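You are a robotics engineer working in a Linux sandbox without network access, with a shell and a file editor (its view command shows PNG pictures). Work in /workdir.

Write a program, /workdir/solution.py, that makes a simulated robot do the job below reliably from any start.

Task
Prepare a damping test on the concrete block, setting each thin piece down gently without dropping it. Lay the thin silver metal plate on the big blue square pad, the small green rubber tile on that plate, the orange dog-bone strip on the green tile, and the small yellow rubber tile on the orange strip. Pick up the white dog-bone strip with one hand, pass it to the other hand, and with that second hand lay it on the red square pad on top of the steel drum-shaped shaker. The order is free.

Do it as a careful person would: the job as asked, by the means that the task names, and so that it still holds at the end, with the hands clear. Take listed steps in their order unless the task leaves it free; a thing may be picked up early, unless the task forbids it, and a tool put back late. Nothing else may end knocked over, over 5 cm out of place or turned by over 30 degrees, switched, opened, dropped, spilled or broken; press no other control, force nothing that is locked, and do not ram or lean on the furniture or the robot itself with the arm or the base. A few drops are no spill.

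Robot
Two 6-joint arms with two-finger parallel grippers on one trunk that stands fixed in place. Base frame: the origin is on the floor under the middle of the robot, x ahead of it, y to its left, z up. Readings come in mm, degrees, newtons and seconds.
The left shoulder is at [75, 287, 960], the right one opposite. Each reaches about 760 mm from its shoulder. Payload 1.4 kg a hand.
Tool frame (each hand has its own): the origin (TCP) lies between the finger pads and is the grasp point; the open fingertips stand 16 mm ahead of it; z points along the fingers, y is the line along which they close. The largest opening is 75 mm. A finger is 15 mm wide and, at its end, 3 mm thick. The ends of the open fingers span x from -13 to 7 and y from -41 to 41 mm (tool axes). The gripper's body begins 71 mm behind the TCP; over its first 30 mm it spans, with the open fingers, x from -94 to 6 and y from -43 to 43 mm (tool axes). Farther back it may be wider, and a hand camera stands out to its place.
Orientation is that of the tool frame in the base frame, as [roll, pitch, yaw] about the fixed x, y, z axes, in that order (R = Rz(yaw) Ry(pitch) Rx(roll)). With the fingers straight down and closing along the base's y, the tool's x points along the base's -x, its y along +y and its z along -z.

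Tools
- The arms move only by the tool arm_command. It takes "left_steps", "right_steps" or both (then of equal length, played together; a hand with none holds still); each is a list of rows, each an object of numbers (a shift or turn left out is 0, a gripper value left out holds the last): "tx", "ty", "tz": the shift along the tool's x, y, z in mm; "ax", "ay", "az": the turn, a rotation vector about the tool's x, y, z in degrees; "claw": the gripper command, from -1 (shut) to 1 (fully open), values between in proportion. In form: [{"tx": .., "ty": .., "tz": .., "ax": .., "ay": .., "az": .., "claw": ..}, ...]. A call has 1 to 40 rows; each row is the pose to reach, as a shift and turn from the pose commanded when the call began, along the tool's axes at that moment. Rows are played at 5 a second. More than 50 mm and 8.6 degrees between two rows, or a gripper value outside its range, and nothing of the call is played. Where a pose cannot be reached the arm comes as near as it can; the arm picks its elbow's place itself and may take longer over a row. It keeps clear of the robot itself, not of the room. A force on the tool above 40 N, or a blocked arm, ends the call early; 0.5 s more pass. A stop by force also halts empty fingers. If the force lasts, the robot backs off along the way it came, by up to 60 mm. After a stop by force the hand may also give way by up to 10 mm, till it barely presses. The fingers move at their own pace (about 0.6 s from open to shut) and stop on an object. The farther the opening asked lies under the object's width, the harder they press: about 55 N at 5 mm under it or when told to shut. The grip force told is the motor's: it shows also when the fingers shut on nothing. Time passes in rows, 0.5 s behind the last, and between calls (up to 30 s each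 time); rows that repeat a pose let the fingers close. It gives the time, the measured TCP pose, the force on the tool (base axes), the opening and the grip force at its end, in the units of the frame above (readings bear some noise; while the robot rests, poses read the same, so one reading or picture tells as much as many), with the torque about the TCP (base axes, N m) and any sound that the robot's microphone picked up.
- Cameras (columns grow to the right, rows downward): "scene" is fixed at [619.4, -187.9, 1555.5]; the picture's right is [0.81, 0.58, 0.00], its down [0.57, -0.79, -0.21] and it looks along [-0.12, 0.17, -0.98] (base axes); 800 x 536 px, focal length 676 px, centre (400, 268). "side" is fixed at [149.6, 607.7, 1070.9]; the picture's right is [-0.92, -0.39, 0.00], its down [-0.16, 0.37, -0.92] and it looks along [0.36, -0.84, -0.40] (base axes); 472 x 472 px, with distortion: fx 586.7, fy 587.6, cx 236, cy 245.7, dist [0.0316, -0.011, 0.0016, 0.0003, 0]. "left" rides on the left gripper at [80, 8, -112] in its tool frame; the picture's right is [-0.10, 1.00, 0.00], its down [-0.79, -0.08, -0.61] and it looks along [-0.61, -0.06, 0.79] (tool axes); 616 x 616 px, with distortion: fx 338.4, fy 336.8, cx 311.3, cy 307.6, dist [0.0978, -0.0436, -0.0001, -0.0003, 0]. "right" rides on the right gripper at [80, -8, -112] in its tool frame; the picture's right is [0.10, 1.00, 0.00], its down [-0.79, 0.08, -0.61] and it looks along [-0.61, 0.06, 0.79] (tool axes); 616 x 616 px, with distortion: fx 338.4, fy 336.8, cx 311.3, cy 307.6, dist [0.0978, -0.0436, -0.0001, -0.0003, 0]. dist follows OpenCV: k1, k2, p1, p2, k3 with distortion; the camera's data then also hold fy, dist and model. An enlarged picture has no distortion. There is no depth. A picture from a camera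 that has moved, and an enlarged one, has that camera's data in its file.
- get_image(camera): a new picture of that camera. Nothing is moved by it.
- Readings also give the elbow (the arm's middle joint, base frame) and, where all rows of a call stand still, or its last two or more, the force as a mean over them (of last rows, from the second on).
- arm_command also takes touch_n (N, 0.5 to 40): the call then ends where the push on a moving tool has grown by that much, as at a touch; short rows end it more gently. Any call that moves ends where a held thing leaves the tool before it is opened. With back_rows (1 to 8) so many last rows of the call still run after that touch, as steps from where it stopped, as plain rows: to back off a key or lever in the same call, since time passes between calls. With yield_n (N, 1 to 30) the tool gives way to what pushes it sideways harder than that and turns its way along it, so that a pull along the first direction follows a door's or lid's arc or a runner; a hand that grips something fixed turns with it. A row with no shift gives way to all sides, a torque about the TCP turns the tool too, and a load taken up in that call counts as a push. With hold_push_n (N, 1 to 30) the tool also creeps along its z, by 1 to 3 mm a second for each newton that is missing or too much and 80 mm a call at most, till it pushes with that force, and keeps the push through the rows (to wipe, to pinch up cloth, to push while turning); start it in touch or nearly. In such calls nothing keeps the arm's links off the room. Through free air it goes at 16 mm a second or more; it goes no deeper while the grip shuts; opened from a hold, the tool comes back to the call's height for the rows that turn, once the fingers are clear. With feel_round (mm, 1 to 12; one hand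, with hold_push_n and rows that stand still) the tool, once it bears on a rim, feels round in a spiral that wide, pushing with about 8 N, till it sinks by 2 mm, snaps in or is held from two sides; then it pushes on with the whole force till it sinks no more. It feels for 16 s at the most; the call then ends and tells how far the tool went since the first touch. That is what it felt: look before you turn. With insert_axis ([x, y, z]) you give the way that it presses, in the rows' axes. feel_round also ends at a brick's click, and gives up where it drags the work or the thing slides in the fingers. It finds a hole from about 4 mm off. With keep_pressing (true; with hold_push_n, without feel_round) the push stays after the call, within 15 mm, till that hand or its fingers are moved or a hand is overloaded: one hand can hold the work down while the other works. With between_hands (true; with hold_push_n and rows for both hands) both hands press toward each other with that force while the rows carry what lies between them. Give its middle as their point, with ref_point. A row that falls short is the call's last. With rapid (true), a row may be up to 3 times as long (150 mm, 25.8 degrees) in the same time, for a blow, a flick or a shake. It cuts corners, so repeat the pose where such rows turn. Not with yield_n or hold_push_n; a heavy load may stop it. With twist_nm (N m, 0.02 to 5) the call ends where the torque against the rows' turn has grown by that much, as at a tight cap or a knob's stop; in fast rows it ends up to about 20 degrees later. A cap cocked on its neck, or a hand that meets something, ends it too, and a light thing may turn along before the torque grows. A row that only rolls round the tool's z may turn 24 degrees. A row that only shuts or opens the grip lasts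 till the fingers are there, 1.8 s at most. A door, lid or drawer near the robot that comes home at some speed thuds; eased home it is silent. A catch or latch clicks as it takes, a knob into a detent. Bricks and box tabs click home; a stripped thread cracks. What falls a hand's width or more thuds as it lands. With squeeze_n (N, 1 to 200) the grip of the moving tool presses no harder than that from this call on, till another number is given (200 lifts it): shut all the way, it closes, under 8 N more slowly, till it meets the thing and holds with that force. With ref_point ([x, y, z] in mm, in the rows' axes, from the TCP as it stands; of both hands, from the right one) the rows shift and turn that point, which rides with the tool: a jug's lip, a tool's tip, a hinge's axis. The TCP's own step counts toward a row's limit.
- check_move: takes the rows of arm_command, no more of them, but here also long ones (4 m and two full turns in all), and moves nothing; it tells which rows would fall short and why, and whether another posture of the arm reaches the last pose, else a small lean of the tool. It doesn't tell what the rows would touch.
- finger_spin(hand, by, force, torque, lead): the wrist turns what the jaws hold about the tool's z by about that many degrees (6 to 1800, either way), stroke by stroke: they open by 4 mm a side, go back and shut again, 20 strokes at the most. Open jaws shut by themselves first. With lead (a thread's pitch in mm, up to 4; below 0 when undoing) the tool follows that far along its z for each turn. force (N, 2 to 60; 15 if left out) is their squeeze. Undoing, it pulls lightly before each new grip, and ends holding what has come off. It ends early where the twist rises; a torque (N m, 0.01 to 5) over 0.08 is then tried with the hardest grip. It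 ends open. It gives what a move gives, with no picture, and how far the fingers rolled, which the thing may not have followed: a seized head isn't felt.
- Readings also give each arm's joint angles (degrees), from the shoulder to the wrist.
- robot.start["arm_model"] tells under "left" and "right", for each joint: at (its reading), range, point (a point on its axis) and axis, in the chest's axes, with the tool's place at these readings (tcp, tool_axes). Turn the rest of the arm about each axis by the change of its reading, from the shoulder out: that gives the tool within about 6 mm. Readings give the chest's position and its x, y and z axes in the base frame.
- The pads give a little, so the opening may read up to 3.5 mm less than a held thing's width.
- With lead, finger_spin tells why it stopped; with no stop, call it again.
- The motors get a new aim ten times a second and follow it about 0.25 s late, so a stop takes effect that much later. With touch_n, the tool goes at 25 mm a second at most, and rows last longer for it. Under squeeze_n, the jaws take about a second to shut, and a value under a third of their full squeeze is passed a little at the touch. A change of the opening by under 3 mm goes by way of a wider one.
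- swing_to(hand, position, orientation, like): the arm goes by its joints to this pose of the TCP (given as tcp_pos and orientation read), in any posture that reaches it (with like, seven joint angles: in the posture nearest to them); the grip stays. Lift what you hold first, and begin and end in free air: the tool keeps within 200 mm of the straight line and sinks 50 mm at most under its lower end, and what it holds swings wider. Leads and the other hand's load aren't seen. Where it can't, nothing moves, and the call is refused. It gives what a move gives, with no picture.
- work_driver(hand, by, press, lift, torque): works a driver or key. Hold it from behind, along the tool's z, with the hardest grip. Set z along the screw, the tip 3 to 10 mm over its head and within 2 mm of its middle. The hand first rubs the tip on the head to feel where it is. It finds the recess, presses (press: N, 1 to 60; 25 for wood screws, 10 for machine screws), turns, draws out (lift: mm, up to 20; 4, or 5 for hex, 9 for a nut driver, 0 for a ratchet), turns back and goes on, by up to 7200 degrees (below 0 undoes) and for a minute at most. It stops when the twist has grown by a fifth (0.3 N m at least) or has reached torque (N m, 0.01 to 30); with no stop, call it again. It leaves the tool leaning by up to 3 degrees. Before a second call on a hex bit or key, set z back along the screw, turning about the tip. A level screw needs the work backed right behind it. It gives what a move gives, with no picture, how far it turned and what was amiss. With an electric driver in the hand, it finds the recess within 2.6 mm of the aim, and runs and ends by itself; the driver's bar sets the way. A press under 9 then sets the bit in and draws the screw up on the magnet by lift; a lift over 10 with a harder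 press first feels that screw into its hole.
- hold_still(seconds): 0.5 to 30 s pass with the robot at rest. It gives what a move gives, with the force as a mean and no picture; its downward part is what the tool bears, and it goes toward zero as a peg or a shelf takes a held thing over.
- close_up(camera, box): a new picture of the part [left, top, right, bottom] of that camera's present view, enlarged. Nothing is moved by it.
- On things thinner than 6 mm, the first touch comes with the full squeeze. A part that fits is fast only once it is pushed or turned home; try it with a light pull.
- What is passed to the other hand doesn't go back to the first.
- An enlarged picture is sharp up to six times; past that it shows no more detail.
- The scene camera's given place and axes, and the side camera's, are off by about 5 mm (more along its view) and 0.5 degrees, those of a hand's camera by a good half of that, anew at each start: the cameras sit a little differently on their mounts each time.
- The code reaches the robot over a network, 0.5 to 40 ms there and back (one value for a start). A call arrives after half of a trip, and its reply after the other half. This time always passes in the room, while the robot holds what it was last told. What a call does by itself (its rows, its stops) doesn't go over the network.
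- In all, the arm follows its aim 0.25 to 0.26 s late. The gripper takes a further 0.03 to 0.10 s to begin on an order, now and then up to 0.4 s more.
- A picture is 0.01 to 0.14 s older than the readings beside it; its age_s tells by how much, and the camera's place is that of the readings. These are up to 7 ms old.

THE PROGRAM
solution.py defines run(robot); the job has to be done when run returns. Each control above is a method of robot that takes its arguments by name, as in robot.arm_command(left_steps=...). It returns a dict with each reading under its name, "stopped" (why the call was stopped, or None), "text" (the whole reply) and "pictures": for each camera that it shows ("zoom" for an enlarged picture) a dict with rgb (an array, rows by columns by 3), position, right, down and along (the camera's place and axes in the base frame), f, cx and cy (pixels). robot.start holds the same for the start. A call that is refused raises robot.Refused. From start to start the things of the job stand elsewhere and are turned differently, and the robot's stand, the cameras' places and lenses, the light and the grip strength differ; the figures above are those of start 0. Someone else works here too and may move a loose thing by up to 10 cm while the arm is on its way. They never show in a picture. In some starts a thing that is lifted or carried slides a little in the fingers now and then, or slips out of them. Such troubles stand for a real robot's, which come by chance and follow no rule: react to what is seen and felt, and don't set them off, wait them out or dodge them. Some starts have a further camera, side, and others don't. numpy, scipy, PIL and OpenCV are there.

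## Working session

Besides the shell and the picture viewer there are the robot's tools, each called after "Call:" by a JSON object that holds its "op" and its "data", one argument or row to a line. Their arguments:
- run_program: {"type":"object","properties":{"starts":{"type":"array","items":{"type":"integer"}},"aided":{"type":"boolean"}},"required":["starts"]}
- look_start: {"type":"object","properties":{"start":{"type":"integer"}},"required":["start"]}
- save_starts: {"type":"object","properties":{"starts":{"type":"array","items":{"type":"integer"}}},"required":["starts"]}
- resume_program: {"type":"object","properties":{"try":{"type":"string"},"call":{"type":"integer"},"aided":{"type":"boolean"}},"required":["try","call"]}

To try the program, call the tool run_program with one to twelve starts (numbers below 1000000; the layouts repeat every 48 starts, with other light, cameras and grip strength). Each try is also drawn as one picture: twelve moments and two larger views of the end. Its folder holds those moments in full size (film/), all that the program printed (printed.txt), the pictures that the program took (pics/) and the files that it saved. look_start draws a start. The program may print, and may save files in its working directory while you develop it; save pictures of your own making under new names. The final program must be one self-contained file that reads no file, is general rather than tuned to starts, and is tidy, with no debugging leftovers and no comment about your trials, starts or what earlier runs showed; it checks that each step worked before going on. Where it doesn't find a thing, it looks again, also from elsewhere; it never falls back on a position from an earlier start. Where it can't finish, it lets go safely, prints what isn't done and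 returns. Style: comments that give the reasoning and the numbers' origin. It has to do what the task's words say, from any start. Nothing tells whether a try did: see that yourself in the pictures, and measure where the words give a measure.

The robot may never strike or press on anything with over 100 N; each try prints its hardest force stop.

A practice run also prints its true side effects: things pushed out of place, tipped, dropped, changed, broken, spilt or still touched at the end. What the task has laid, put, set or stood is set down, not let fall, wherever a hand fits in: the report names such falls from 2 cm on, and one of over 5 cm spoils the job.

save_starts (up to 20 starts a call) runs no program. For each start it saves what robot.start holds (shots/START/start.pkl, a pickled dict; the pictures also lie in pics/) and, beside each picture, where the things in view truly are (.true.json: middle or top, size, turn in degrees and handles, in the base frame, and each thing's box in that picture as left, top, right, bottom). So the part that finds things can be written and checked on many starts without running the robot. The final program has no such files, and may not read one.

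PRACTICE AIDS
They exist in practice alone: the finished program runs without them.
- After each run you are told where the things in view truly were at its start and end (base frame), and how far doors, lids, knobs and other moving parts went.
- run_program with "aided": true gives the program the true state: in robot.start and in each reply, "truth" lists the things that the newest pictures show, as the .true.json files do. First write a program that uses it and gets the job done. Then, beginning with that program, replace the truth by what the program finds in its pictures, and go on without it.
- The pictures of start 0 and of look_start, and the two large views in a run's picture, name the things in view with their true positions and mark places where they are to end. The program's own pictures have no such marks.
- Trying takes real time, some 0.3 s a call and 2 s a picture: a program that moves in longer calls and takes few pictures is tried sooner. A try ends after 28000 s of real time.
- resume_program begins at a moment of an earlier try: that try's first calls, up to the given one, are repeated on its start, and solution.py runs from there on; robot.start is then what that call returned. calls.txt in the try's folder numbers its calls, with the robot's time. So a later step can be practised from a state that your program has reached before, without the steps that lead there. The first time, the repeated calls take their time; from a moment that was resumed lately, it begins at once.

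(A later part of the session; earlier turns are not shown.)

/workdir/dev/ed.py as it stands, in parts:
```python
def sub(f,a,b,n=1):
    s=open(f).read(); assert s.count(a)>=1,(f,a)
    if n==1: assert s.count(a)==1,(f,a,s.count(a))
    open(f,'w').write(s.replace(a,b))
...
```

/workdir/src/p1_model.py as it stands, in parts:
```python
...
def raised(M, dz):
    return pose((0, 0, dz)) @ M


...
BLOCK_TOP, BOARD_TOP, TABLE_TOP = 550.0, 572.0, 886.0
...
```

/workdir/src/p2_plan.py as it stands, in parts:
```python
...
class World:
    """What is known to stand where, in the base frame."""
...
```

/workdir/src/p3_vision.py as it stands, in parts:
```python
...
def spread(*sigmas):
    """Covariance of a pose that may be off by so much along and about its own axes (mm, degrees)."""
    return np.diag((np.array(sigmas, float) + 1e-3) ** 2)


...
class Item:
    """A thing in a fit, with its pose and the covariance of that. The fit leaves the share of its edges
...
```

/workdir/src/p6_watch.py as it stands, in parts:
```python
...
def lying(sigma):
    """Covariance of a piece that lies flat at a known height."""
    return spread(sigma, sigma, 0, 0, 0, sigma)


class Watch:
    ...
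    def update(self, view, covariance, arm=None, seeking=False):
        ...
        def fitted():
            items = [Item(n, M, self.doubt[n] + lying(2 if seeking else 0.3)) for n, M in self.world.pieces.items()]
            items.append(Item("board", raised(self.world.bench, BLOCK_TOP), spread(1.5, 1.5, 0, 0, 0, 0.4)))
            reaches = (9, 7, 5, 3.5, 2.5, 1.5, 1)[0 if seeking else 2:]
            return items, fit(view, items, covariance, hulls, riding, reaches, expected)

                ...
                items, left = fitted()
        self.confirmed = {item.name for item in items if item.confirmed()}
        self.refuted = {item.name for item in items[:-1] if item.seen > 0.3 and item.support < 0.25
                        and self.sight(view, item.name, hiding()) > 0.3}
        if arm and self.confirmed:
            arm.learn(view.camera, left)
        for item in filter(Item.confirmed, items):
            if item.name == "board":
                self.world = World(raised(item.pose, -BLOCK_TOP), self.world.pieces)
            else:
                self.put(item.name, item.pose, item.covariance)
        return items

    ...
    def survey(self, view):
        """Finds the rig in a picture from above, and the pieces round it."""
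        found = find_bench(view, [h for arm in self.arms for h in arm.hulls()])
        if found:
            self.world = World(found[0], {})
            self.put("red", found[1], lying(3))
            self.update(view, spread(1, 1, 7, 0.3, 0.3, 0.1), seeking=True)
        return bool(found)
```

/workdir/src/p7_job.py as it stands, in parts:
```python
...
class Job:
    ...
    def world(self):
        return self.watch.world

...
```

```bash
cd /workdir && cat src/p7_job.py
```

```text
# ----------------------------------------------------------------------------
# The job
# ----------------------------------------------------------------------------
STACK = ("plate", "green", "orange", "yellow")
# How far from the middle of its goal a piece may lie (mm) and still be well borne up.
LEEWAY = {"white": 30, "plate": 12, "green": 11, "orange": 10, "yellow": 12}
PATIENCE = 16  # steps spent on a piece before it is given up; it needs two or three
# Where to look for a lost piece (bench frame): all round the board, the robot's side first.
HAUNTS = ((-190, 90), (-190, -90), (-60, 225), (-110, -225), (70, 225), (40, -215))


class Job:
    def __init__(self, robot):
        self.robot = robot
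        self.arms = [Arm(robot, side) for side in ("left", "right")]
        self.arms[0].partner, self.arms[1].partner = self.arms[::-1]
        self.watch = Watch(robot, self.arms)
        self.failures = {name: [] for name in GOAL}  # the grasps that have failed, and where the piece lay
        self.spent = dict.fromkeys(GOAL, 0)
        self.hunts = dict.fromkeys(PIECES, 0)
        self.second_hand = None  # the arm that the white strip has been passed to
        self.tried_tilts = []  # of the second hand; a handover that has failed is tried at another
        self.at_work = set()  # the arms whose fingers are close to something

    @property
    def world(self):
        return self.watch.world

    def placed(self, name):
        pieces, goal = self.world.pieces, GOAL[name]
        if name not in pieces or goal not in pieces or goal in GOAL and not self.placed(goal):
            return False
        offset = pieces[name][:3, 3] - self.world.top(goal)[:3, 3]
        return abs(offset[2]) < 1 and norm(offset[:2]) < LEEWAY[name] and (name != "white" or bool(self.second_hand))

    def pile(self, name):
        """A piece and those that it has been laid on."""
        return {name} | (self.pile(GOAL[name]) if name in GOAL and self.placed(name) else set())

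    def lies(self, name):
        """The pose of a piece, unless the newest picture has shown that it is not there."""
        if name in self.watch.refuted or name not in self.world.pieces:
            raise Trouble(f"the {name} piece is gone from its place")
        return self.world.pieces[name]

    def check_seen(self, name):
        """The newest picture must have shown the piece, or those on which it lies hidden."""
        if not self.pile(name) & self.watch.confirmed:
            raise Trouble(f"the {name} piece is not to be seen in its place")

    def moved(self, name, before):
        if name not in self.world.pieces:
            return True
        change = untwist(inv(before) @ self.world.pieces[name])
        return norm(change[:3]) > 10 or abs(change[5]) > 8

    # Getting about

    def way(self, arm, tool):
        return plan_path(self.world, arm, arm.tool(), tool, max(arm.opening, arm.gape), arm.load_spheres(), arm.partner.body())

    def travel(self, arm, tool, pace=38.0):
        corners = self.way(arm, tool)
        if corners is None:
            raise Trouble(f"the {arm.side} arm has no free way")
        arm.follow(corners, pace * (0.7 if arm.load else 1))
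        self.at_work.discard(arm)

    def park(self, arm):
        tool = resting_pose(self.world, arm)
        if not arm.load and norm(arm.miss(tool)[:3]) > 100:
            self.travel(arm, tool)

    # Finding things

    def begin(self):
        """Finds the rig from above, or failing that from a hand, and measures both arms against it."""
        views = {camera: View(self.robot.start["pictures"][camera], gains) for camera, gains in self.watch.gains.items()}
        for arm in self.arms:
            arm.anchor()
        found = self.watch.survey(views["scene"])
        # The hands may hide the pad. They start above all that stands here, so they can swing aside,
        # and then lean forward to look for themselves.
        for azimuth, pitch, cameras in ((10, 80, ["scene"]), (-15, 55, ["left", "right"])):
            if not found:
                for arm, outward in zip(self.arms, (1, -1)):
                    arm.straight(arm.forward(np.array([outward * azimuth, 0, 88, pitch, 0, 0])), 30)
                views = {camera: self.watch.picture(camera) for camera in ("scene", "left", "right")}
                found = any(self.watch.survey(copy.copy(views[camera])) for camera in cameras)
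        if not found:
            raise Trouble("the shaker was not found")
        for arm in self.arms:
            self.watch.look(arm, True, views[arm.side])

    def overview(self):
        for arm in self.arms:
            self.park(arm)
        for camera in ("scene", "side"):
            if camera == "scene" or camera in self.watch.gains and self.watch.missing():
                self.watch.update(self.watch.picture(camera), FIXED_CAMERA, seeking=True)

    def look_at(self, point, arms):
        """Has one of the arms look at the ground under a point, if any can."""
        found = vantage(self.world, arms, self.world.ground(point))
        if found:
            self.park(found[0].partner)
            if self.way(*found) is not None:
                self.travel(*found)
                self.watch.look(found[0], seeking=True)

    def measure(self, arm):
        """An arm that has seen nothing known may be 30 mm off, so it looks at the nearest pieces first."""
        for M in sorted(self.world.pieces.values(), key=lambda M: norm(M[:3, 3] - arm.tip())):
            if arm.unsure() and M[2, 3] < TABLE_TOP:
                self.look_at(M[:3, 3], [arm])

    def hunt(self, name):
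        """Looks for a piece where it was last, then with the fixed cameras, then all round the shaker."""
        self.hunts[name] += 1
        last = self.watch.last_seen.get(name)
        haunts = list(apply(self.world.bench, [(x, y, BLOCK_TOP) for x, y in HAUNTS]))
        if last is not None:
            haunts.sort(key=lambda point: norm(point[:2] - last[:2]))
        for count, point in enumerate([last, None] + haunts):
            if name in self.world.pieces:
                return
            if count == 1:
                self.overview()
            elif point is not None:
                self.look_at(point, [arm for arm in self.arms if not arm.load])
            if count == 2:
                self.watch.last_seen.pop(name, None)
        if name not in self.world.pieces:
            raise Trouble(f"the {name} piece was not found")

    # Picking up

    def fetch(self, name):
        for arm in self.arms if name == "white" else ():
            self.measure(arm)
        for lost in self.watch.missing():
            # A piece that is not needed yet could still be in the way.
            if lost in (name, GOAL[name]) or not self.hunts[lost]:
                return self.hunt(lost)
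        above = [n for n in self.world.upon(name) + self.world.upon(GOAL[name]) if n != name and n in GOAL]
        if above:
            return self.clear_away(above[0])
        shunned = {key for place, key in self.failures[name] if not self.moved(name, place)}
        if name != "white":
            plan = plan_move(self.world, self.arms, name, shunned)
        else:
            # Once passed, the strip stays with the second hand if that can take it up and lay it.
            plan = self.second_hand and plan_move(self.world, [self.second_hand], name, shunned)
            if not plan:
                self.second_hand, plan = None, plan_white(self.world, self.arms, shunned)
        if plan:
            self.pick(*plan[1:])
        elif shunned:
            self.failures[name].clear()
        else:
            self.clear_away(name)

    def clear_away(self, name):
        """Takes a piece, or the topmost one on it, to a free part of the block."""
        while self.world.upon(name):
            name = self.world.upon(name)[0]
        picks = [(s, arm, g) for arm in self.arms for s, g in ranked_picks(self.world, name, arm)[:1]]
        if not picks:
            self.watch.forget(name)  # so that it is looked at again
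            raise Trouble(f"no hand can take the {name} piece")
        _, arm, grasp = max(picks, key=lambda e: e[0])
        self.pick(arm, grasp)
        if arm.load:
            self.put_away(arm)

    def pick(self, arm, grasp):
        """Takes a piece, or returns empty-handed if the plan no longer suits what is seen from near by."""
        name, planned = grasp.name, self.world.pieces[grasp.name]

        def aim(height):
            return raised(self.lies(name) @ grasp.tool(), height)

        def room():
            return margin(self.world, arm, (self.world.pieces[name] @ grasp.tool())[None], grasp.opening, skip=(name,))[0]

        expected = room()
        self.park(arm.partner)
        arm.gape = grasp.opening
        self.travel(arm, standoff(self.world, arm, planned @ grasp.tool(), planned[:3, 3], grasp.opening))
        self.watch.look(arm, seeking=True)
        if self.moved(name, planned) or room() < min(expected - 0.25, 0.5):
            return
        self.failures[name].append((planned, (arm.side, grasp.heading) + grasp.key()))  # until it has worked
        self.check_seen(name)
        if norm(arm.miss(aim(30))[:3]) > 50:
            self.travel(arm, aim(40), 25)
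            self.watch.look(arm, seeking=True)
        self.at_work.add(arm)
        for attempt in range(3):
            arm.straight(aim(SIZE[name][2] + 7), 14)
            self.watch.look(arm)
            arm.settle(aim(SIZE[name][2] + 6), 2.0)
            if grasp.height or not arm.touch_down(aim(0)):  # an overhanging tab has nothing under it
                arm.straight(aim(0), 5)
            elif name in STRIPS and not grasp.lean:
                arm.relax(0.6)  # on the thin plate, or leaning, the tips must go on pressing as they close
            self.watch.look(arm)
            miss = arm.tip() - apply(aim(0), TIP)
            if norm(miss[:2]) < 5 and miss[2] < 3.5:
                break
        lay = self.lies(name)
        arm.grip(0)
        if not arm.holds(grasp.width):
            raise Trouble(f"the fingers shut to {arm.opening:.0f} mm on the {name} piece")
        self.failures[name].pop()
        arm.take(name, grasp.width, grasp.hold(inv(lay) @ arm.tool()), 0.7 + abs(grasp.lean) / 16)
        self.watch.forget(name)
        arm.follow(way_up(self.world, arm, arm.tool(), arm.width, arm.load_spheres()), 7)
        self.at_work.discard(arm)
        self.watch.look(arm)

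    # Laying down

    def choose_lay(self, arm):
        """The held piece's pose on its goal, or None."""
        name = arm.load
        lays = ranked_lays(self.world, name, arm, arm.hold, arm.width, self.world.top(GOAL[name]))
        if lays and name == "orange" and "yellow" in self.world.pieces:
            # The strip overhangs the stack, and must leave room to take the yellow tile and to lay it.
            def outlook(lay):
                plan = plan_move(self.world.changed(orange=lay[1]), self.arms, "yellow")
                return min(lay[0], 0.7) + min(plan[0], 0.6) if plan else -9
            lays = [max([lay for lay in lays if lay[0] > lays[0][0] - 0.4][:9], key=outlook)]
        return lays[0][1] if lays else None

    def lay(self, arm):
        goal = GOAL[arm.load]
        planned, place = self.world.pieces[goal], self.choose_lay(arm)
        if place is None:
            return self.put_away(arm)
        on_goal = inv(planned) @ place
        self.approach(arm, place)
        if self.moved(goal, planned):
            return
        if goal in self.watch.refuted:
            return self.watch.forget(goal)
        self.check_seen(goal)
        if arm.room(arm.inverse(self.world.pieces[goal] @ on_goal @ inv(arm.hold))) < 3:
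            place = self.choose_lay(arm)  # now that the arm's error is known here
            on_goal = on_goal if place is None else inv(self.world.pieces[goal]) @ place
        self.set_down(arm, lambda: self.lies(goal) @ on_goal, goal)

    def put_away(self, arm):
        """Lays the held piece on a free part of the block, from where it can be taken anew."""
        place = free_lay(self.world, arm, arm.load, arm.hold, arm.width)
        if place is None:
            raise Trouble(f"there is no room to put the {arm.load} piece down")
        self.approach(arm, place)
        self.set_down(arm, lambda: place)

    def approach(self, arm, place):
        self.park(arm.partner)
        self.travel(arm, standoff(self.world, arm, raised(place @ inv(arm.hold), -10), place[:3, 3], arm.width,
                                  arm.load_spheres(), 28))
        self.watch.look(arm, seeking=True)
        self.check_hold(arm)

    def check_hold(self, arm):
        """Where a picture has suggested that the held piece has slid, takes another from higher up."""
        if arm.rival:
            arm.straight(raised(arm.tool(), 25))
            self.watch.look(arm, seeking=True)

    def set_down(self, arm, place, goal=None):
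        """Lowers the held piece until it is borne, and lets go. `place` tells where, by the newest pictures."""
        name = arm.load
        rise = 0.0  # how much higher than expected the piece, or a fingertip under it, has met the surface

        def aim(height):
            return raised(place() @ inv(arm.hold), height + rise)

        def offset():
            return apply(arm.tool(), arm.hold[:3, 3]) - place()[:3, 3]

        def fits(attempt):
            """Each further go may drag what lies beneath, so ever more is allowed; but the yellow tile must
            balance on the strip's neck, which leaves 4 mm to either side."""
            across = offset() @ self.world.pieces[goal][:3, 1] if name == "yellow" and goal else 0
            allowed = 15 if not goal else 8 if name == "white" else 4.5
            return norm(offset()[:2]) < allowed + 1.5 * attempt and abs(across) < 1.5 + 0.4 * attempt \
                and offset()[2] < 4 + rise

        if norm(arm.miss(aim(20))[:3]) > 40:
            self.travel(arm, aim(28), 25)
            self.watch.look(arm, seeking=True)
        self.at_work.add(arm)
        for attempt in range(5):
            arm.straight(aim(7), 10)
            self.watch.look(arm)
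            arm.settle(aim(5), 1.2, 3)
            borne, met = arm.touch_down(aim(0)), offset()[2]
            arm.relax()
            self.watch.look(arm)
            if borne and fits(attempt):
                break
            rise = np.clip(met, -5, 14)
        else:
            raise Trouble(f"the {name} piece did not come to rest in its place")
        lies = arm.tool() @ arm.hold
        arm.load = None
        self.watch.put(name, flat(*lies[:2, 3], place()[2, 3], yaw_of(lies)), lying(3))
        arm.grip(arm.width + 10)
        arm.straight(raised(arm.tool(), 40), 8)
        self.at_work.discard(arm)
        self.watch.look(arm, seeking=True)

    # The handover

    def hand_over(self, giver):
        taker = giver.partner
        seconds = [(score - 0.2 * sum(abs(tilt - tried) <= 10 for tried in self.tried_tilts[-2:]), along, tilt)
                   for score, along, tilt in second_grasps(self.world, taker)]
        plan = plan_handover(self.world, giver, taker, giver.hold, giver.width, seconds)
        if plan is None:
            return self.put_away(giver)
        _, place, grasp = plan
        self.tried_tilts.append(grasp.tilt)

        def aim(back):
            # The tips may go a little past the strip's underside, as the tab will overhang the pad.
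            return self.lies("white") @ grasp.tool() @ pose((0, 0, 1.5 - back))

        self.park(taker)
        self.travel(giver, place @ inv(giver.hold))
        self.watch.look(giver, seeking=True)
        self.check_hold(giver)
        try:
            self.watch.put("white", giver.tool() @ giver.hold, spread(4, 4, 4, 2, 2, 3))
            taker.gape = 44
            # From a little higher the camera sees more of the strip's face.
            self.travel(taker, raised(aim(BACK_OFF), 35 * (grasp.tilt < 60)))
            self.watch.look(taker, seeking=True)
            self.check_seen("white")
            self.at_work.add(taker)
            taker.straight(aim(20), 10)
            self.watch.look(taker)
            self.check_seen("white")
            taker.settle(aim(18))
            taker.straight(aim(0), 6)
            self.watch.look(taker)
            taker.settle(aim(0))
            taker.grip(0)
            if not taker.holds(grasp.width):
                raise Trouble("the second hand missed the white strip")
            taker.take("white", grasp.width, grasp.hold(inv(self.world.pieces["white"]) @ taker.tool()), 1)
        finally:
            self.watch.forget("white")
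        giver.load, self.second_hand, self.at_work = None, taker, {giver}
        giver.grip(giver.width + 16)
        giver.straight(giver.tool() @ pose((0, 0, -BACK_OFF)), 12)
        self.park(giver)
        self.watch.look(taker, seeking=True)

    # The whole

    def recover(self):
        """After a trouble: frees the fingers, draws the hands back and looks at what has become of things."""
        for arm in self.arms:
            if arm.dropped:
                self.watch.forget(*arm.dropped)
            if arm.dropped or arm.adrift or arm in self.at_work:
                arm.dropped = None
                if arm.adrift:
                    arm.anchor()
                if not arm.load:
                    arm.grip(max(arm.gape, arm.opening + 12))
                if arm in self.at_work:
                    arm.straight(raised(arm.tool(), 40), 8)
                    self.at_work.discard(arm)
                if arm.adrift:
                    arm.anchor()
                self.watch.look(arm, seeking=True)

    def undone(self):
        return [name for name in ("white",) + STACK if not self.placed(name)]

    def next_piece(self):
        """A held piece; else the white strip, as no stack is in the way yet, unless it keeps failing."""
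        held = [arm.load for arm in self.arms if arm.load]
        undone = self.undone()
        ready = held or [n for n in undone if GOAL[n] not in undone]
        return min((n for n in ready if self.spent[n] < PATIENCE), key=lambda n: self.spent[n] // 8, default=None)

    def step(self, name):
        self.spent[name] += 1
        self.recover()
        holder = next((arm for arm in self.arms if arm.load), None)
        if holder is None:
            return self.fetch(name)
        self.check_hold(holder)
        if GOAL[name] not in self.world.pieces:
            self.hunt(GOAL[name])
        elif name == "white" and holder is not self.second_hand:
            self.hand_over(holder)
        elif GOAL[name] in self.undone():
            self.put_away(holder)
        else:
            self.lay(holder)

    def finish(self):
        """Empties the hands, takes them away and looks at the result."""
        self.recover()
        for arm in self.arms:
            if arm.load:
                self.put_away(arm)
        self.overview()

    def work(self):
        self.begin()
        finishes = 0
        while finishes < 6:
            name = self.next_piece()
            try:
                if name:
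                    self.step(name)
                else:
                    finishes += 1
                    self.finish()
                    if not self.next_piece():
                        return
            except (Trouble, self.robot.Refused) as trouble:
                print(f"Setback: {trouble}.")


def run(robot):
    job = Job(robot)
    try:
        job.work()
    except Trouble as trouble:
        print(f"Nothing is done: {trouble}.")
        return
    for name in job.undone():
        print(f"Not done: the {name} piece does not lie on the {GOAL[name]} one.")
    if not job.undone():
        print("Done: the stack stands on the blue pad and the white strip lies on the red pad.")
```

```bash
cd /workdir && cat dev/t_begin.py dev/t_b2.py dev/ed.py; cat src/p1_model.py
```

```text
from lib import *
for s in map(int,sys.argv[1:]):
    st=pickle.load(open(f'/workdir/shots/{s}/start.pkl','rb')); B,P=LAY[s%48]; t0=time.time()
    class R: start=st
    arms=[Arm(R,k) for k in ('left','right')]; arms[0].partner,arms[1].partner=arms[::-1]; w=Watch(R,arms)
    if not w.survey(View(st['pictures']['scene'],w.gains['scene'])): print(s,'NO BENCH',flush=True); continue
    for a in arms: w.look(a,True,View(st['pictures'][a.side],w.gains[a.side]))
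    d=np.median([w.world.pieces[n][:2,3]-P[n][:2,3] for n in w.world.pieces],0); b=untwist(inv(B)@pose((*-d,0))@w.world.bench)[[0,1,5]]
    o=f'{s} d{norm(d):.0f}'+(f' BENCH{b.round(0)}' if norm(b[:2])>6 or abs(b[2])>2 else '')
    for n in PIECES:
        if n not in w.world.pieces: o+=f' no-{n}'; continue
        M=w.world.pieces[n]; e=norm(M[:3,3]-P[n][:3,3]-(*d,0)); ey=wrap(yaw_of(M)-yaw_of(P[n]),symmetry(n))
        if e>8 or abs(ey)>6: o+=f' {n}{e:.0f}/{ey:.0f}!'
    o+=''.join(f' unsure-{a.side}' for a in arms if a.unsure())+''.join(f' mount{a.side[0]}-none' for a in arms if not a.mount_errors)
    print(o,flush=True)
from lib import *
ims=[];tags=[]
for s in map(int,sys.argv[1:]):
    st=pickle.load(open(f'/workdir/shots/{s}/start.pkl','rb')); B,P=LAY[s%48]; t0=time.time()
    class R: start=st
    arms=[Arm(R,k) for k in ('left','right')]; arms[0].partner,arms[1].partner=arms[::-1]; w=Watch(R,arms)
    upd=w.update; o=[]
    def u(view,*a,**k):
        y0=yaw_of(w.world.bench); it=upd(view,*a,**k); ims.append(draw(view,it,[solid_hull(s,1) for s in w.world.rig])); tags.append(s); o.append('%.1f>%.1f(%.1f/%.1f)'%(y0,yaw_of(w.world.bench),it[-1].support,it[-1].seen)); return it
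    w.update=u
    w.survey(View(st['pictures']['scene'],w.gains['scene']))
    for a in arms: w.look(a,True,View(st['pictures'][a.side],w.gains[a.side]))
    print(s,'true %.1f'%yaw_of(B),o,'red %.1f'%yaw_of(w.world.pieces['red']),'%.1f'%yaw_of(P['red']))
sheet(ims[:12],3,360,tags=tags)
def sub(f,a,b,n=1):
    s=open(f).read(); assert s.count(a)>=1,(f,a)
    if n==1: assert s.count(a)==1,(f,a,s.count(a))
    open(f,'w').write(s.replace(a,b))
def between(f,a,b,new):
    s=open(f).read(); i=s.index(a); j=s.index(b,i) if b else len(s)
    open(f,'w').write(s[:i]+new+s[j:])
M,V,A,W,J,P=['/workdir/src/'+x for x in('p1_model.py','p3_vision.py','p5_arm.py','p6_watch.py','p7_job.py','p2_plan.py')]
D='/workdir/exp/debug.py'
import copy
import itertools

import cv2
import numpy as np
from scipy import fft
from scipy.linalg import block_diag
from scipy.spatial import ConvexHull
from scipy.spatial.transform import Rotation

# ----------------------------------------------------------------------------
# Poses (4 x 4 matrices, mm; angles in degrees unless named otherwise)
# ----------------------------------------------------------------------------
inv = np.linalg.inv
norm = np.linalg.norm


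def pose(p=(0, 0, 0), R=None):
    p = np.asarray(p, float)
    lead = p.shape[:-1] if R is None else np.broadcast_shapes(p.shape[:-1], np.shape(R)[:-2])
    M = np.zeros(lead + (4, 4))
    M[..., :3, :3] = np.eye(3) if R is None else R
    M[..., :3, 3] = p
    M[..., 3, 3] = 1
    return M


def turn(axis, angle):
    """Rotation about the x (0), y (1) or z (2) axis; the angle may be an array."""
    a = np.radians(angle)
    i, j = (axis + 1) % 3, (axis + 2) % 3
    M = np.zeros(np.shape(a) + (4, 4))
    M[..., axis, axis] = M[..., 3, 3] = 1
    M[..., i, i] = M[..., j, j] = np.cos(a)
    M[..., j, i] = np.sin(a)
    M[..., i, j] = -np.sin(a)
    return M


def flat(x, y, z, yaw):
    return pose((x, y, z)) @ turn(2, yaw)


def yaw_of(M):
    return np.degrees(np.arctan2(M[..., 1, 0], M[..., 0, 0]))


def wrap(a, period=360):
    return (a + period / 2) % period - period / 2


def ramp(x, low, high):
    return np.clip((x - low) / (high - low), 0, 1)


def apply(M, points):
    return np.asarray(points, float) @ np.swapaxes(M[..., :3, :3], -1, -2) + \
        (M[..., None, :3, 3] if M.ndim > 2 else M[:3, 3])


def twist(v):
    """Pose from a shift (mm) and a rotation vector (degrees)."""
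    v = np.asarray(v, float)
    return pose(v[..., :3], Rotation.from_rotvec(v[..., 3:], degrees=True).as_matrix())


def untwist(M):
    return np.concatenate([M[..., :3, 3], Rotation.from_matrix(M[..., :3, :3]).as_rotvec(degrees=True)], -1)


def raised(M, dz):
    return pose((0, 0, dz)) @ M


# ----------------------------------------------------------------------------
# The arms. Lengths are those of robot.start["arm_model"], turned to the zero
# posture. Joints here: azimuth, shoulder, elbow, wrist pitch, wrist yaw, roll.
# ----------------------------------------------------------------------------
YAW_AXIS = {"left": (60, 300, 960), "right": (60, -300, 960)}
UPPER, FORE, WRIST, HAND = 264.0, (245.0, 60.0), 74.0, (166.3, 44.0)
Q_MIN = np.array([-140, -88, 2, -88, -88, -118.0])
Q_MAX = np.array([140, 118, 175, 88, 88, 118.0])
STRAIGHT = np.degrees(np.arctan2(FORE[1], FORE[0]))  # the elbow's angle at full reach
FLANGE_TO_TCP = pose((HAND[0], 0, -HAND[1])) @ turn(1, 90)


class Chain:
    """An arm's geometry. Its error is an offset of each joint from its reading, and a shift of the whole."""

    def __init__(self, side, error=None):
        self.side, self.error = side, np.zeros(9) if error is None else error

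    def frames(self, q):
        """Shoulder, elbow, wrist pitch, wrist yaw and tool frames for joints q (..., 6)."""
        q = q + self.error[:6]
        shoulder = pose(YAW_AXIS[self.side] + self.error[6:]) @ turn(2, q[..., 0]) @ pose((20, 0, 0)) @ turn(1, q[..., 1])
        elbow = shoulder @ pose((0, 0, UPPER)) @ turn(1, q[..., 2] - 90)
        pitch = elbow @ pose((FORE[0], 0, FORE[1])) @ turn(1, q[..., 3])
        yaw = pitch @ pose((WRIST, 0, 0)) @ turn(2, q[..., 4])
        return shoulder, elbow, pitch, yaw, yaw @ turn(0, q[..., 5]) @ FLANGE_TO_TCP

    def forward(self, q):
        return self.frames(q)[-1]

    def inverse(self, tool):
        """Elbow-up joints for tool poses (..., 4, 4). Out of reach gives a straight elbow."""
        F = tool @ inv(FLANGE_TO_TCP)
        p = F[..., :3, 3] - YAW_AXIS[self.side] - self.error[6:]
        azimuth = np.degrees(np.arctan2(p[..., 1], p[..., 0]))
        R = turn(2, -azimuth) @ F
        pitch = np.arctan2(-R[..., 2, 0], R[..., 0, 0])
        pitch = np.where(pitch < -np.pi / 2, pitch + 2 * np.pi, pitch)
        yaw = np.degrees(np.arcsin(np.clip(R[..., 1, 0], -1, 1)))
        roll = turn(2, -yaw) @ turn(1, -np.degrees(pitch)) @ R
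        roll = np.degrees(np.arctan2(roll[..., 2, 1], roll[..., 1, 1]))
        r = np.hypot(p[..., 0], p[..., 1]) - 20 - WRIST * np.cos(pitch)
        z = p[..., 2] + WRIST * np.sin(pitch)
        fore = np.hypot(*FORE)
        bend = np.arccos(np.clip((r * r + z * z - UPPER ** 2 - fore ** 2) / (2 * UPPER * fore), -1, 1))
        shoulder = np.degrees(np.arctan2(r, z) - np.arctan2(fore * np.sin(bend), UPPER + fore * np.cos(bend)))
        elbow = np.degrees(bend) + STRAIGHT
        q = np.stack([azimuth, shoulder, elbow, np.degrees(pitch) - shoulder - elbow + 90, yaw, roll], -1)
        return q - self.error[:6]

    def room(self, q):
        """Degrees left to the nearest joint limit. Near full reach the arm is restless and hard to
        steer, so each millimetre short of that counts like a degree."""
        bend = np.maximum(q[..., 2] + min(self.error[2], 0) - STRAIGHT, 0)
        short = (UPPER + np.hypot(*FORE)) * (1 - np.cos(np.radians(bend / 2)))
        return np.minimum(np.minimum(q - Q_MIN, Q_MAX - q).min(-1), short - 0.5)

    def spheres(self, q, opening, load=None):
        """Centres (..., n, 3) and radii: the fingers first, and the load (spheres in tool axes) last."""
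        F = self.frames(q)
        parts = [(F[4], finger_spheres(opening)), (F[4], PALM), (F[2], LINKS[2]), (F[1], LINKS[1]), (F[0], LINKS[0])]
        if load is not None:
            parts.append((F[4], load))
        return np.concatenate([apply(M, s[:, :3]) for M, s in parts], -2), np.concatenate([s[:, 3] for _, s in parts])


def beads(a, b, radius, n):
    return np.c_[np.linspace(a, b, n), np.full(n, radius)]


# The robot as spheres (x, y, z, radius), measured in side views of the arm.
# A finger is a wedge: its outline in the tool's x and z, 3 mm thick at the tip
# and 24 mm at the root.
FINGER_OUTLINE = np.array([(7, 16), (-4, 16), (-15, 4), (-30, -13), (-52, -31), (-94, -52), (-94, -71), (7, -71)], float)
TIP = np.array([7.0, 0.0, 16.0])  # the fingers' lowest corner whenever the hand leans forward
FINGER_POINTS = np.array([(6, 15), (-3, 15), (5, 7), (-10, 7), (4, -2), (-18, -2), (3, -13), (-12, -13), (-27, -14),
                          (1, -27), (-20, -25), (-38, -26), (-1, -42), (-27, -42), (-50, -37), (-63, -44), (-75, -50),
                          (-86, -58), (-3, -60), (-30, -60), (-60, -60)], float)
PALM = np.vstack([beads((x, -36, -82), (x, 36, -82), 11, 6) for x in (-84, -64, -44, -24, -4)] +
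                 [beads((-44, 0, -110), (-44, 0, -170), 30, 4), beads((-15, 0, -121), (65, 0, -121), 9, 7),
                  [(86, 0, -120, 21), (-80, 0, -110, 18)]])
LINKS = (beads((0, 0, 0), (0, 0, UPPER), 42, 6),
         np.vstack([beads((30, 0, 45), (FORE[0], 0, FORE[1]), 38, 7)]),
         np.vstack([[(0, 0, 0, 44), (30, 0, 35, 36)], beads((WRIST, 0, 40), (WRIST, 0, 60), 35, 2)]))


def finger_spheres(opening):
    half = (3 + (16 - FINGER_POINTS[:, 1]) * 21 / 73) / 2
    return np.vstack([np.c_[FINGER_POINTS[:, 0], s * (opening / 2 + half), FINGER_POINTS[:, 1], half] for s in (-1, 1)])


N_FINGER = 2 * len(FINGER_POINTS)
N_HAND = N_FINGER + len(PALM) + len(LINKS[2])


class Solid:
    """An upright box (three half sizes) or cylinder (radius, half height)."""

    def __init__(self, place, half):
        self.place, self.half = place, np.array(half, float)
        self.top = place[2, 3] + half[-1]

    def moved(self, M):
        return Solid(M @ self.place, self.half)

    def distance(self, points):
        p = np.abs((points - self.place[:3, 3]) @ self.place[:3, :3])
        if len(self.half) == 2:
            p = np.stack([np.hypot(p[..., 0], p[..., 1]), p[..., 2]], -1)
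        d = p - self.half
        return np.sqrt((np.maximum(d, 0) ** 2).sum(-1)) + np.minimum(d.max(-1), 0)


def box(x, y, z, yaw=0.0):
    ranges = np.array([x, y, z], float)
    return Solid(turn(2, yaw) @ pose(ranges.mean(1)), (ranges[:, 1] - ranges[:, 0]) / 2)


def drum(radius, z):
    return Solid(pose((0, 0, np.mean(z))), (radius, (z[1] - z[0]) / 2))


# The beam that bears the arms, with the room below it that check_move refuses them; the pedestal; the mast.
TRUNK = [box((-65, 172), (-422, 422), (765, 893)), drum(75, (0, 830)), drum(60, (893, 1500))]

# ----------------------------------------------------------------------------
# The fixed rig in the bench frame: origin on the floor under the shaker's
# axis, x along its side plates away from the controls, y to the left. Sizes
# were measured in top views of the rig. Where the rig stands is found anew.
# ----------------------------------------------------------------------------
BLOCK_TOP, BOARD_TOP, TABLE_TOP = 550.0, 572.0, 886.0
BLOCK = box((-253, 283), (-546, 292), (0, BLOCK_TOP), -1.9)
BOARD = box((-135, 135), (-172.5, 172.5), (BLOCK_TOP, BOARD_TOP))
SHAKER = [box((-108, 108), (118, 131), (BOARD_TOP, 875)), box((-108, 108), (-131, -118), (BOARD_TOP, 875)),
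          box((-108, 108), (-131, 131), (BOARD_TOP, 586)), drum(107, (600, 864)), drum(36, (864, TABLE_TOP)),
          box((-13, 13), (-143, 143), (741, 767))]
BLOWER = box((170, 285), (10, 170), (BLOCK_TOP, 650), -1.9)
NEIGHBOURS = [BLOWER,
              box((-235, -5), (-535, -275), (BLOCK_TOP, 730), -1.9),   # sweep controller
              box((125, 185), (-440, -255), (BLOCK_TOP, 730), -1.9),   # sensor posts
              box((15, 290), (185, 1200), (945, 1010), -1.9),          # wing of the model aircraft
              box((-290, 300), (730, 1400), (0, 660), -1.9)]           # the second block and what stands on it
```

```bash
cd /workdir && cp -r src src_023 && cd dev && python3 - <<'E'
from ed import *
sub(W,'''            items.append(Item("board", raised(self.world.bench, BLOCK_TOP), spread(1.5, 1.5, 0, 0, 0, 0.4)))
''','''            items.append(Item("board", raised(self.world.bench, BLOCK_TOP), self.doubt["board"] + spread(1.5, 1.5, 0, 0, 0, 0.4)))
''')
sub(W,'''                self.world = World(raised(item.pose, -BLOCK_TOP), self.world.pieces)
''','''                self.world = World(raised(item.pose, -BLOCK_TOP), self.world.pieces)
                self.doubt["board"] = item.covariance
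''')
sub(W,'''            self.world = World(found[0], {})
''','''            self.world, self.doubt["board"] = World(found[0], {}), lying(3)
''')
E
cat lib.py | head -40; (python3 t_b2.py 207 221 224 234 245 2>&1 | tail -8)
```

```text
import glob,sys
import os; os.environ["OMP_NUM_THREADS"]=os.environ["OPENBLAS_NUM_THREADS"]="1"
sys.path.insert(0,'/workdir/dev')
for _f in sorted(glob.glob('/workdir/src/p[0-9]_*.py')): exec(compile(open(_f).read(),_f,'exec'))
np.set_printoptions(precision=2,suppress=True,linewidth=200)
exec(open('/workdir/dev/viz.py').read())
from logs import *
import pickle,time
LAY=pickle.load(open('/workdir/dev/layouts.pkl','rb'))
cv2.setNumThreads(1)
207 true 46.9 ['44.0>46.6(0.9/0.6)', '46.6>46.7(0.9/0.3)', '46.7>46.7(0.9/0.3)'] red 44.4 -45.0
221 true 1.9 ['-2.0>1.6(0.8/0.3)', '1.6>1.6(0.9/0.5)', '1.6>1.7(1.0/0.5)'] red -0.3 -90.0
224 true 1.9 ['-2.0>1.0(0.9/0.3)', '1.0>1.1(0.7/0.5)', '1.1>1.1(1.0/0.4)'] red -0.7 -90.0
234 true 46.9 ['44.0>46.7(0.9/0.5)', '46.7>46.6(1.0/0.5)', '46.6>46.6(0.9/0.4)'] red 44.6 -45.0
245 true 1.9 ['-2.0>1.8(1.0/0.3)', '1.8>1.9(0.9/0.5)', '1.9>1.8(1.0/0.4)'] red -0.6 -90.0
```

```bash
cd /workdir/dev && (python3 t_begin.py $(seq 200 223) 250 278 283 298 326 > /tmp/a.txt 2>&1 & python3 t_begin.py $(seq 224 247) 331 346 374 379 394 > /tmp/b.txt 2>&1; wait); cat /tmp/a.txt /tmp/b.txt | tr '\n' ';'; cat ../src/p5_arm.py
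```

```text
200 d17;201 d4 mountl-none;202 d2 unsure-right mountl-none;203 d7 mountr-none;204 d9;205 d6 mountl-none;206 d6;207 d8;208 d11;209 d11 mountl-none;210 d2 mountr-none;211 d2 mountl-none;212 d4 mountl-none;213 d7 mountr-none;214 d8 mountl-none;215 d7 mountr-none;216 d11 mountl-none;217 d9 mountl-none;218 d3;219 d11 mountl-none mountr-none;220 d13 mountr-none;221 d1 mountl-none mountr-none;222 d7 mountl-none mountr-none;223 d22;250 d2 unsure-right mountl-none;278 d11;283 d6 mountl-none;298 d6 unsure-right mountl-none;326 d8 mountr-none;224 d6;225 d5 mountr-none;226 d5 mountl-none;227 d5 mountl-none mountr-none;228 d3;229 d7;230 d3 mountr-none;231 d9 mountl-none;232 d9 mountl-none;233 d7 mountr-none;234 d0 mountl-none;235 d3 mountl-none;236 d13 mountl-none;237 d9 mountl-none;238 d5;239 d4 mountl-none mountr-none;240 d1;241 d3;242 d9 mountl-none;243 d7 mountl-none mountr-none;244 d8;245 d11 mountl-none mountr-none;246 d15 mountl-none mountr-none;247 d4 mountr-none;331 d5;346 d7 unsure-right;374 d15 mountr-none;379 d10;394 d2 unsure-right mountl-none;

# ----------------------------------------------------------------------------
# An arm: where it truly is, and how to bring it to a pose despite friction
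# ----------------------------------------------------------------------------
ROW_KEYS = ("tx", "ty", "tz", "ax", "ay", "az")
# Degrees that each joint stays behind its aim through friction; refined as the arm moves.
LAG = np.array([0.22, 0.72, 0.3, 0.45, 0.35, 0.28])
# The readings' error is taken as an offset of each joint (degrees; together the 2 to 6 degrees
# at the hand) and a shift of the whole arm (mm), which also takes up the scene camera's error.
ERROR_SPREAD = (1.0, 1.0, 1.2, 2.3, 2.0, 2.0, 10, 10, 4)


def play_in_fingers(hold, amount):
    """Covariance of a held piece. It can slide along the fingers' faces and swing between them."""
    return seen_from(spread(*amount * np.array([3, 0.4, 3, 1.2, 5, 1.2])), inv(pose(TIP)) @ hold)


class Arm(Chain):
    def __init__(self, robot, side):
        super().__init__(side)
        self.robot, self.as_read, self.partner = robot, Chain(side), None
        self.read(robot.start)
        self.aim = self.q.copy()
        self.lag = np.array([-LAG, LAG])
        self.gape = 75.0  # the opening that is asked for
        self.doubt = spread(*ERROR_SPREAD)
        self.mount = inv(self.reading) @ View(robot.start["pictures"][side], 1).camera
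        self.mount_errors = []
        # The held piece, the width it is gripped by, its pose in tool axes and the covariance of that.
        self.load, self.width, self.hold, self.hold_doubt = None, None, None, None
        self.rival = None    # another pose of it that one picture has suggested, its covariance, and from where
        self.dropped = None  # a piece that has slipped out, and where
        self.adrift = True   # whether the commanded pose is unknown, as after a stop

    def read(self, reply):
        R = Rotation.from_euler("xyz", reply[self.side + "_orientation"], degrees=True).as_matrix()
        self.reading = pose(reply[self.side + "_tcp_pos"], R)
        self.q = self.as_read.inverse(self.reading)
        self.opening, self.posture = reply[self.side + "_grip_width"], list(reply[self.side + "_joint angles"])

    def tool(self):
        return self.forward(self.q)

    def tip(self):
        return apply(self.tool(), TIP)

    def joints_for(self, tools):
        return np.clip(self.inverse(tools), np.maximum(Q_MIN, (-180, -180, STRAIGHT + 4, -180, -180, -180)), Q_MAX)

    def holds(self, width):
        """The pads give by up to 3.5 mm."""
        return width - 4.5 < self.opening < width + 2.5

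    def take(self, name, width, hold, play):
        self.load, self.width, self.hold, self.hold_doubt = name, width, hold, play_in_fingers(hold, play)
        self.rival = None

    def load_spheres(self):
        return piece_spheres(self.load, self.hold) if self.load else None

    def body(self):
        return self.spheres(self.q, self.opening, self.load_spheres())

    def hulls(self):
        return arm_hulls(self.frames(self.q), self.opening)

    # What the hand's camera tells about the arm

    def mount_error(self):
        return np.median(self.mount_errors, 0) if self.mount_errors else np.zeros(3)

    def camera(self, change=0.0):
        return Chain(self.side, self.error + change).forward(self.q) @ pose(-self.mount_error()) @ self.mount

    def place_camera(self, view):
        """Takes the newest reading from a picture, checks the mount by the fingers in it and puts its camera right."""
        self.reading = view.camera @ inv(self.mount)
        self.q = self.as_read.inverse(self.reading)
        if not self.load and len(self.mount_errors) < 7 and self.opening > 20:
            fingers, view.camera = Fingers(pose(self.mount_error()), self.opening), self.mount
            fit(view, [fingers], EXACT, reaches=(8, 6, 4, 2.5, 1.5, 1, 0.7))
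            if fingers.support > 0.7:
                self.mount_errors.append(fingers.pose[:3, 3])
        view.camera = self.camera()

    def sensitivity(self):
        return np.stack([untwist(inv(self.camera()) @ self.camera(0.01 * e)) / 0.01 for e in np.eye(9)], 1)

    def camera_covariance(self):
        J = self.sensitivity()
        return J @ self.doubt @ J.T

    def unsure(self):
        """Whether the hand may be turned by over 2 degrees. One picture of a few pieces brings that down to 1."""
        return np.trace(self.camera_covariance()[3:, 3:]) > 2 ** 2

    def learn(self, camera, covariance):
        """Kalman update from a fitted camera pose; the fit has already weighed it against the expected one."""
        before = self.camera_covariance()
        gain = self.doubt @ self.sensitivity().T @ inv(before)
        for _ in range(3):
            self.error = self.error + gain @ untwist(inv(self.camera()) @ camera)
        self.doubt = self.doubt - gain @ (before - covariance) @ gain.T

    # Moving

    def anchor(self):
        """Rows count from the commanded pose, which is not told; a swing to the present pose makes it known."""
        angles = Rotation.from_matrix(self.reading[:3, :3]).as_euler("xyz", degrees=True)
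        self.aim = self.q
        try:
            reply = self.robot.swing_to(hand=self.side, position=self.reading[:3, 3].tolist(),
                                        orientation=angles.tolist(), like=self.posture)
            self.read(reply)
            self.adrift = bool(reply["stopped"])
        except self.robot.Refused:
            pass

    def play(self, aims):
        """Sends joint aims as rows, with more put in where a step would near the limit of 50 mm or 8.6 degrees."""
        aims = np.vstack([self.aim, aims])
        while True:
            poses = self.as_read.forward(aims)
            steps = untwist(inv(poses[:-1]) @ poses[1:])
            long = np.flatnonzero((norm(steps[:, :3], axis=1) > 48) | (norm(steps[:, 3:], axis=1) > 8.3))
            if not len(long):
                break
            aims = np.insert(aims, long + 1, (aims[long] + aims[long + 1]) / 2, 0)
        for first in range(1, len(aims), 40):
            part, q, place = aims[first:first + 40], self.q, self.reading[:3, 3]
            rows = [dict(zip(ROW_KEYS, v.tolist()), claw=float(self.gape / 37.5 - 1))
                    for v in untwist(inv(self.as_read.forward(self.aim)) @ self.as_read.forward(part))]
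            reply = self.robot.arm_command(**{self.side + "_steps": rows})
            self.read(reply)
            self.partner.read(reply)
            # Play in the gears and sag change the error: by 0.1 degrees with any move, more with a long one.
            moved = np.abs(self.q - q)
            self.doubt = self.doubt + spread(*(np.minimum(moved / 2, 0.1) + 0.008 * moved),
                                             *[0.2 + 0.006 * norm(self.reading[:3, 3] - place)] * 3)
            stopped = reply["stopped"] or (np.abs(self.q - part[-1]).max() > 8 and "it did not follow its rows")
            self.aim = self.q.copy() if stopped else part[-1]
            self.adrift |= bool(stopped)
            for arm in (self, self.partner):
                if arm.load and not arm.holds(arm.width):
                    arm.dropped, arm.load = (arm.load, apply(arm.tool(), arm.hold[:3, 3])), None
                    raise Trouble(f"the {arm.dropped[0]} piece slipped out of the {arm.side} hand")
            if stopped:
                raise Trouble(f"the {self.side} arm fell short: {stopped}")

    def glide(self, q, rest=True):
        """Moves through joint angles. Each joint's aim leads by its friction in the way that it is going.
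        To rest, the aims are then taken back to the middle of the friction, or the joints would creep on."""
        trail = np.vstack([self.q] * 4 + [q])
        way = np.clip((q - trail[:-4]) / 0.08, -1, 1)
        aims = q + self.lag.mean(0) + way * (self.lag[1] - self.lag[0]) / 2
        self.play(np.vstack([aims, aims[-1]] + [q[-1] + self.lag.mean(0)] * rest))
        if rest:
            for j in np.flatnonzero(np.abs(q[-1] - trail[-5]) > 0.15):
                self.lag[int(way[-1, j] > 0), j] += 0.35 * np.clip(q[-1, j] - self.q[j], -0.6, 0.6)
            self.lag = np.clip(self.lag, np.array([-LAG, LAG]) - 0.7, np.array([-LAG, LAG]) + 0.7)  # more is a touch

    def follow(self, corners, pace, rest=True):
        """Along straight legs, at most `pace` mm a row (a joint's degree counts as 4 mm), easing in and out."""
        c = np.vstack([corners[0]] + [np.linspace(a, b, 25)[1:] for a, b in zip(corners, corners[1:])])
        q = self.joints_for(from_coordinates(c))
        way = np.r_[0, np.cumsum(np.maximum(path_length(c), 4 * np.abs(np.diff(q, axis=0)).max(1)) + 1e-6)]
        speed = np.ones(int(way[-1] / pace) + 4)
        speed[:2], speed[-3:] = (0.35, 0.75), speed[-3:] * (0.75, 0.45, 0.15)
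        s = way[-1] * np.cumsum(speed) / speed.sum()
        self.glide(np.stack([np.interp(s, way, angles) for angles in q.T], 1), rest)

    def straight(self, tool, pace=12.0, rest=True):
        self.follow(np.array([to_coordinates(self, M) for M in (self.tool(), tool)]), pace, rest)

    def miss(self, tool):
        """How far the fingertips are from where a pose puts them (mm, tool axes), and the turn (degrees)."""
        return untwist(inv(tool @ pose(TIP)) @ self.tool() @ pose(TIP))

    def settle(self, tool, tolerance=1.5, tries=4):
        """The joints stick and slip by about 1 mm at the hand, so a pose may take several goes."""
        for _ in range(tries):
            miss = self.miss(tool)
            if norm(miss[:3]) < tolerance and norm(miss[3:]) < 0.7 * tolerance:
                break
            self.straight(tool)

    def touch_down(self, tool):
        """Lowers the hand to a pose, and on by 2.5 mm at a time until it no longer follows. Friction hides
        a light touch in the force reading, but the arm is so soft that this presses with only 2 or 3 N."""
        self.straight(tool, 3, rest=False)
        stalls = 0
        for depth in (2.5, 5, 7.5, 10):
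            before = self.tip()[2]
            step = self.joints_for(raised(tool, -depth)) - self.joints_for(raised(tool, 2.5 - depth))
            self.play([self.aim + step / 2, self.aim + step])
            height = self.tip()[2] - apply(tool, TIP)[2]
            stalls = stalls + 1 if before - self.tip()[2] < 1 and height > 2 - depth else 0
            if stalls > (height > 2.5):  # a stall that comes early may be only a joint sticking
                return True
        return False

    def relax(self, kept=0.0):
        """Takes back all but a share of the pressing, which would make the hand slide when the fingers move."""
        neutral = self.q + self.lag.mean(0)
        self.play([neutral + kept * (self.aim - neutral)])

    def grip(self, opening):
        self.gape = min(opening, 75)
        self.play([self.aim] * 2)
```

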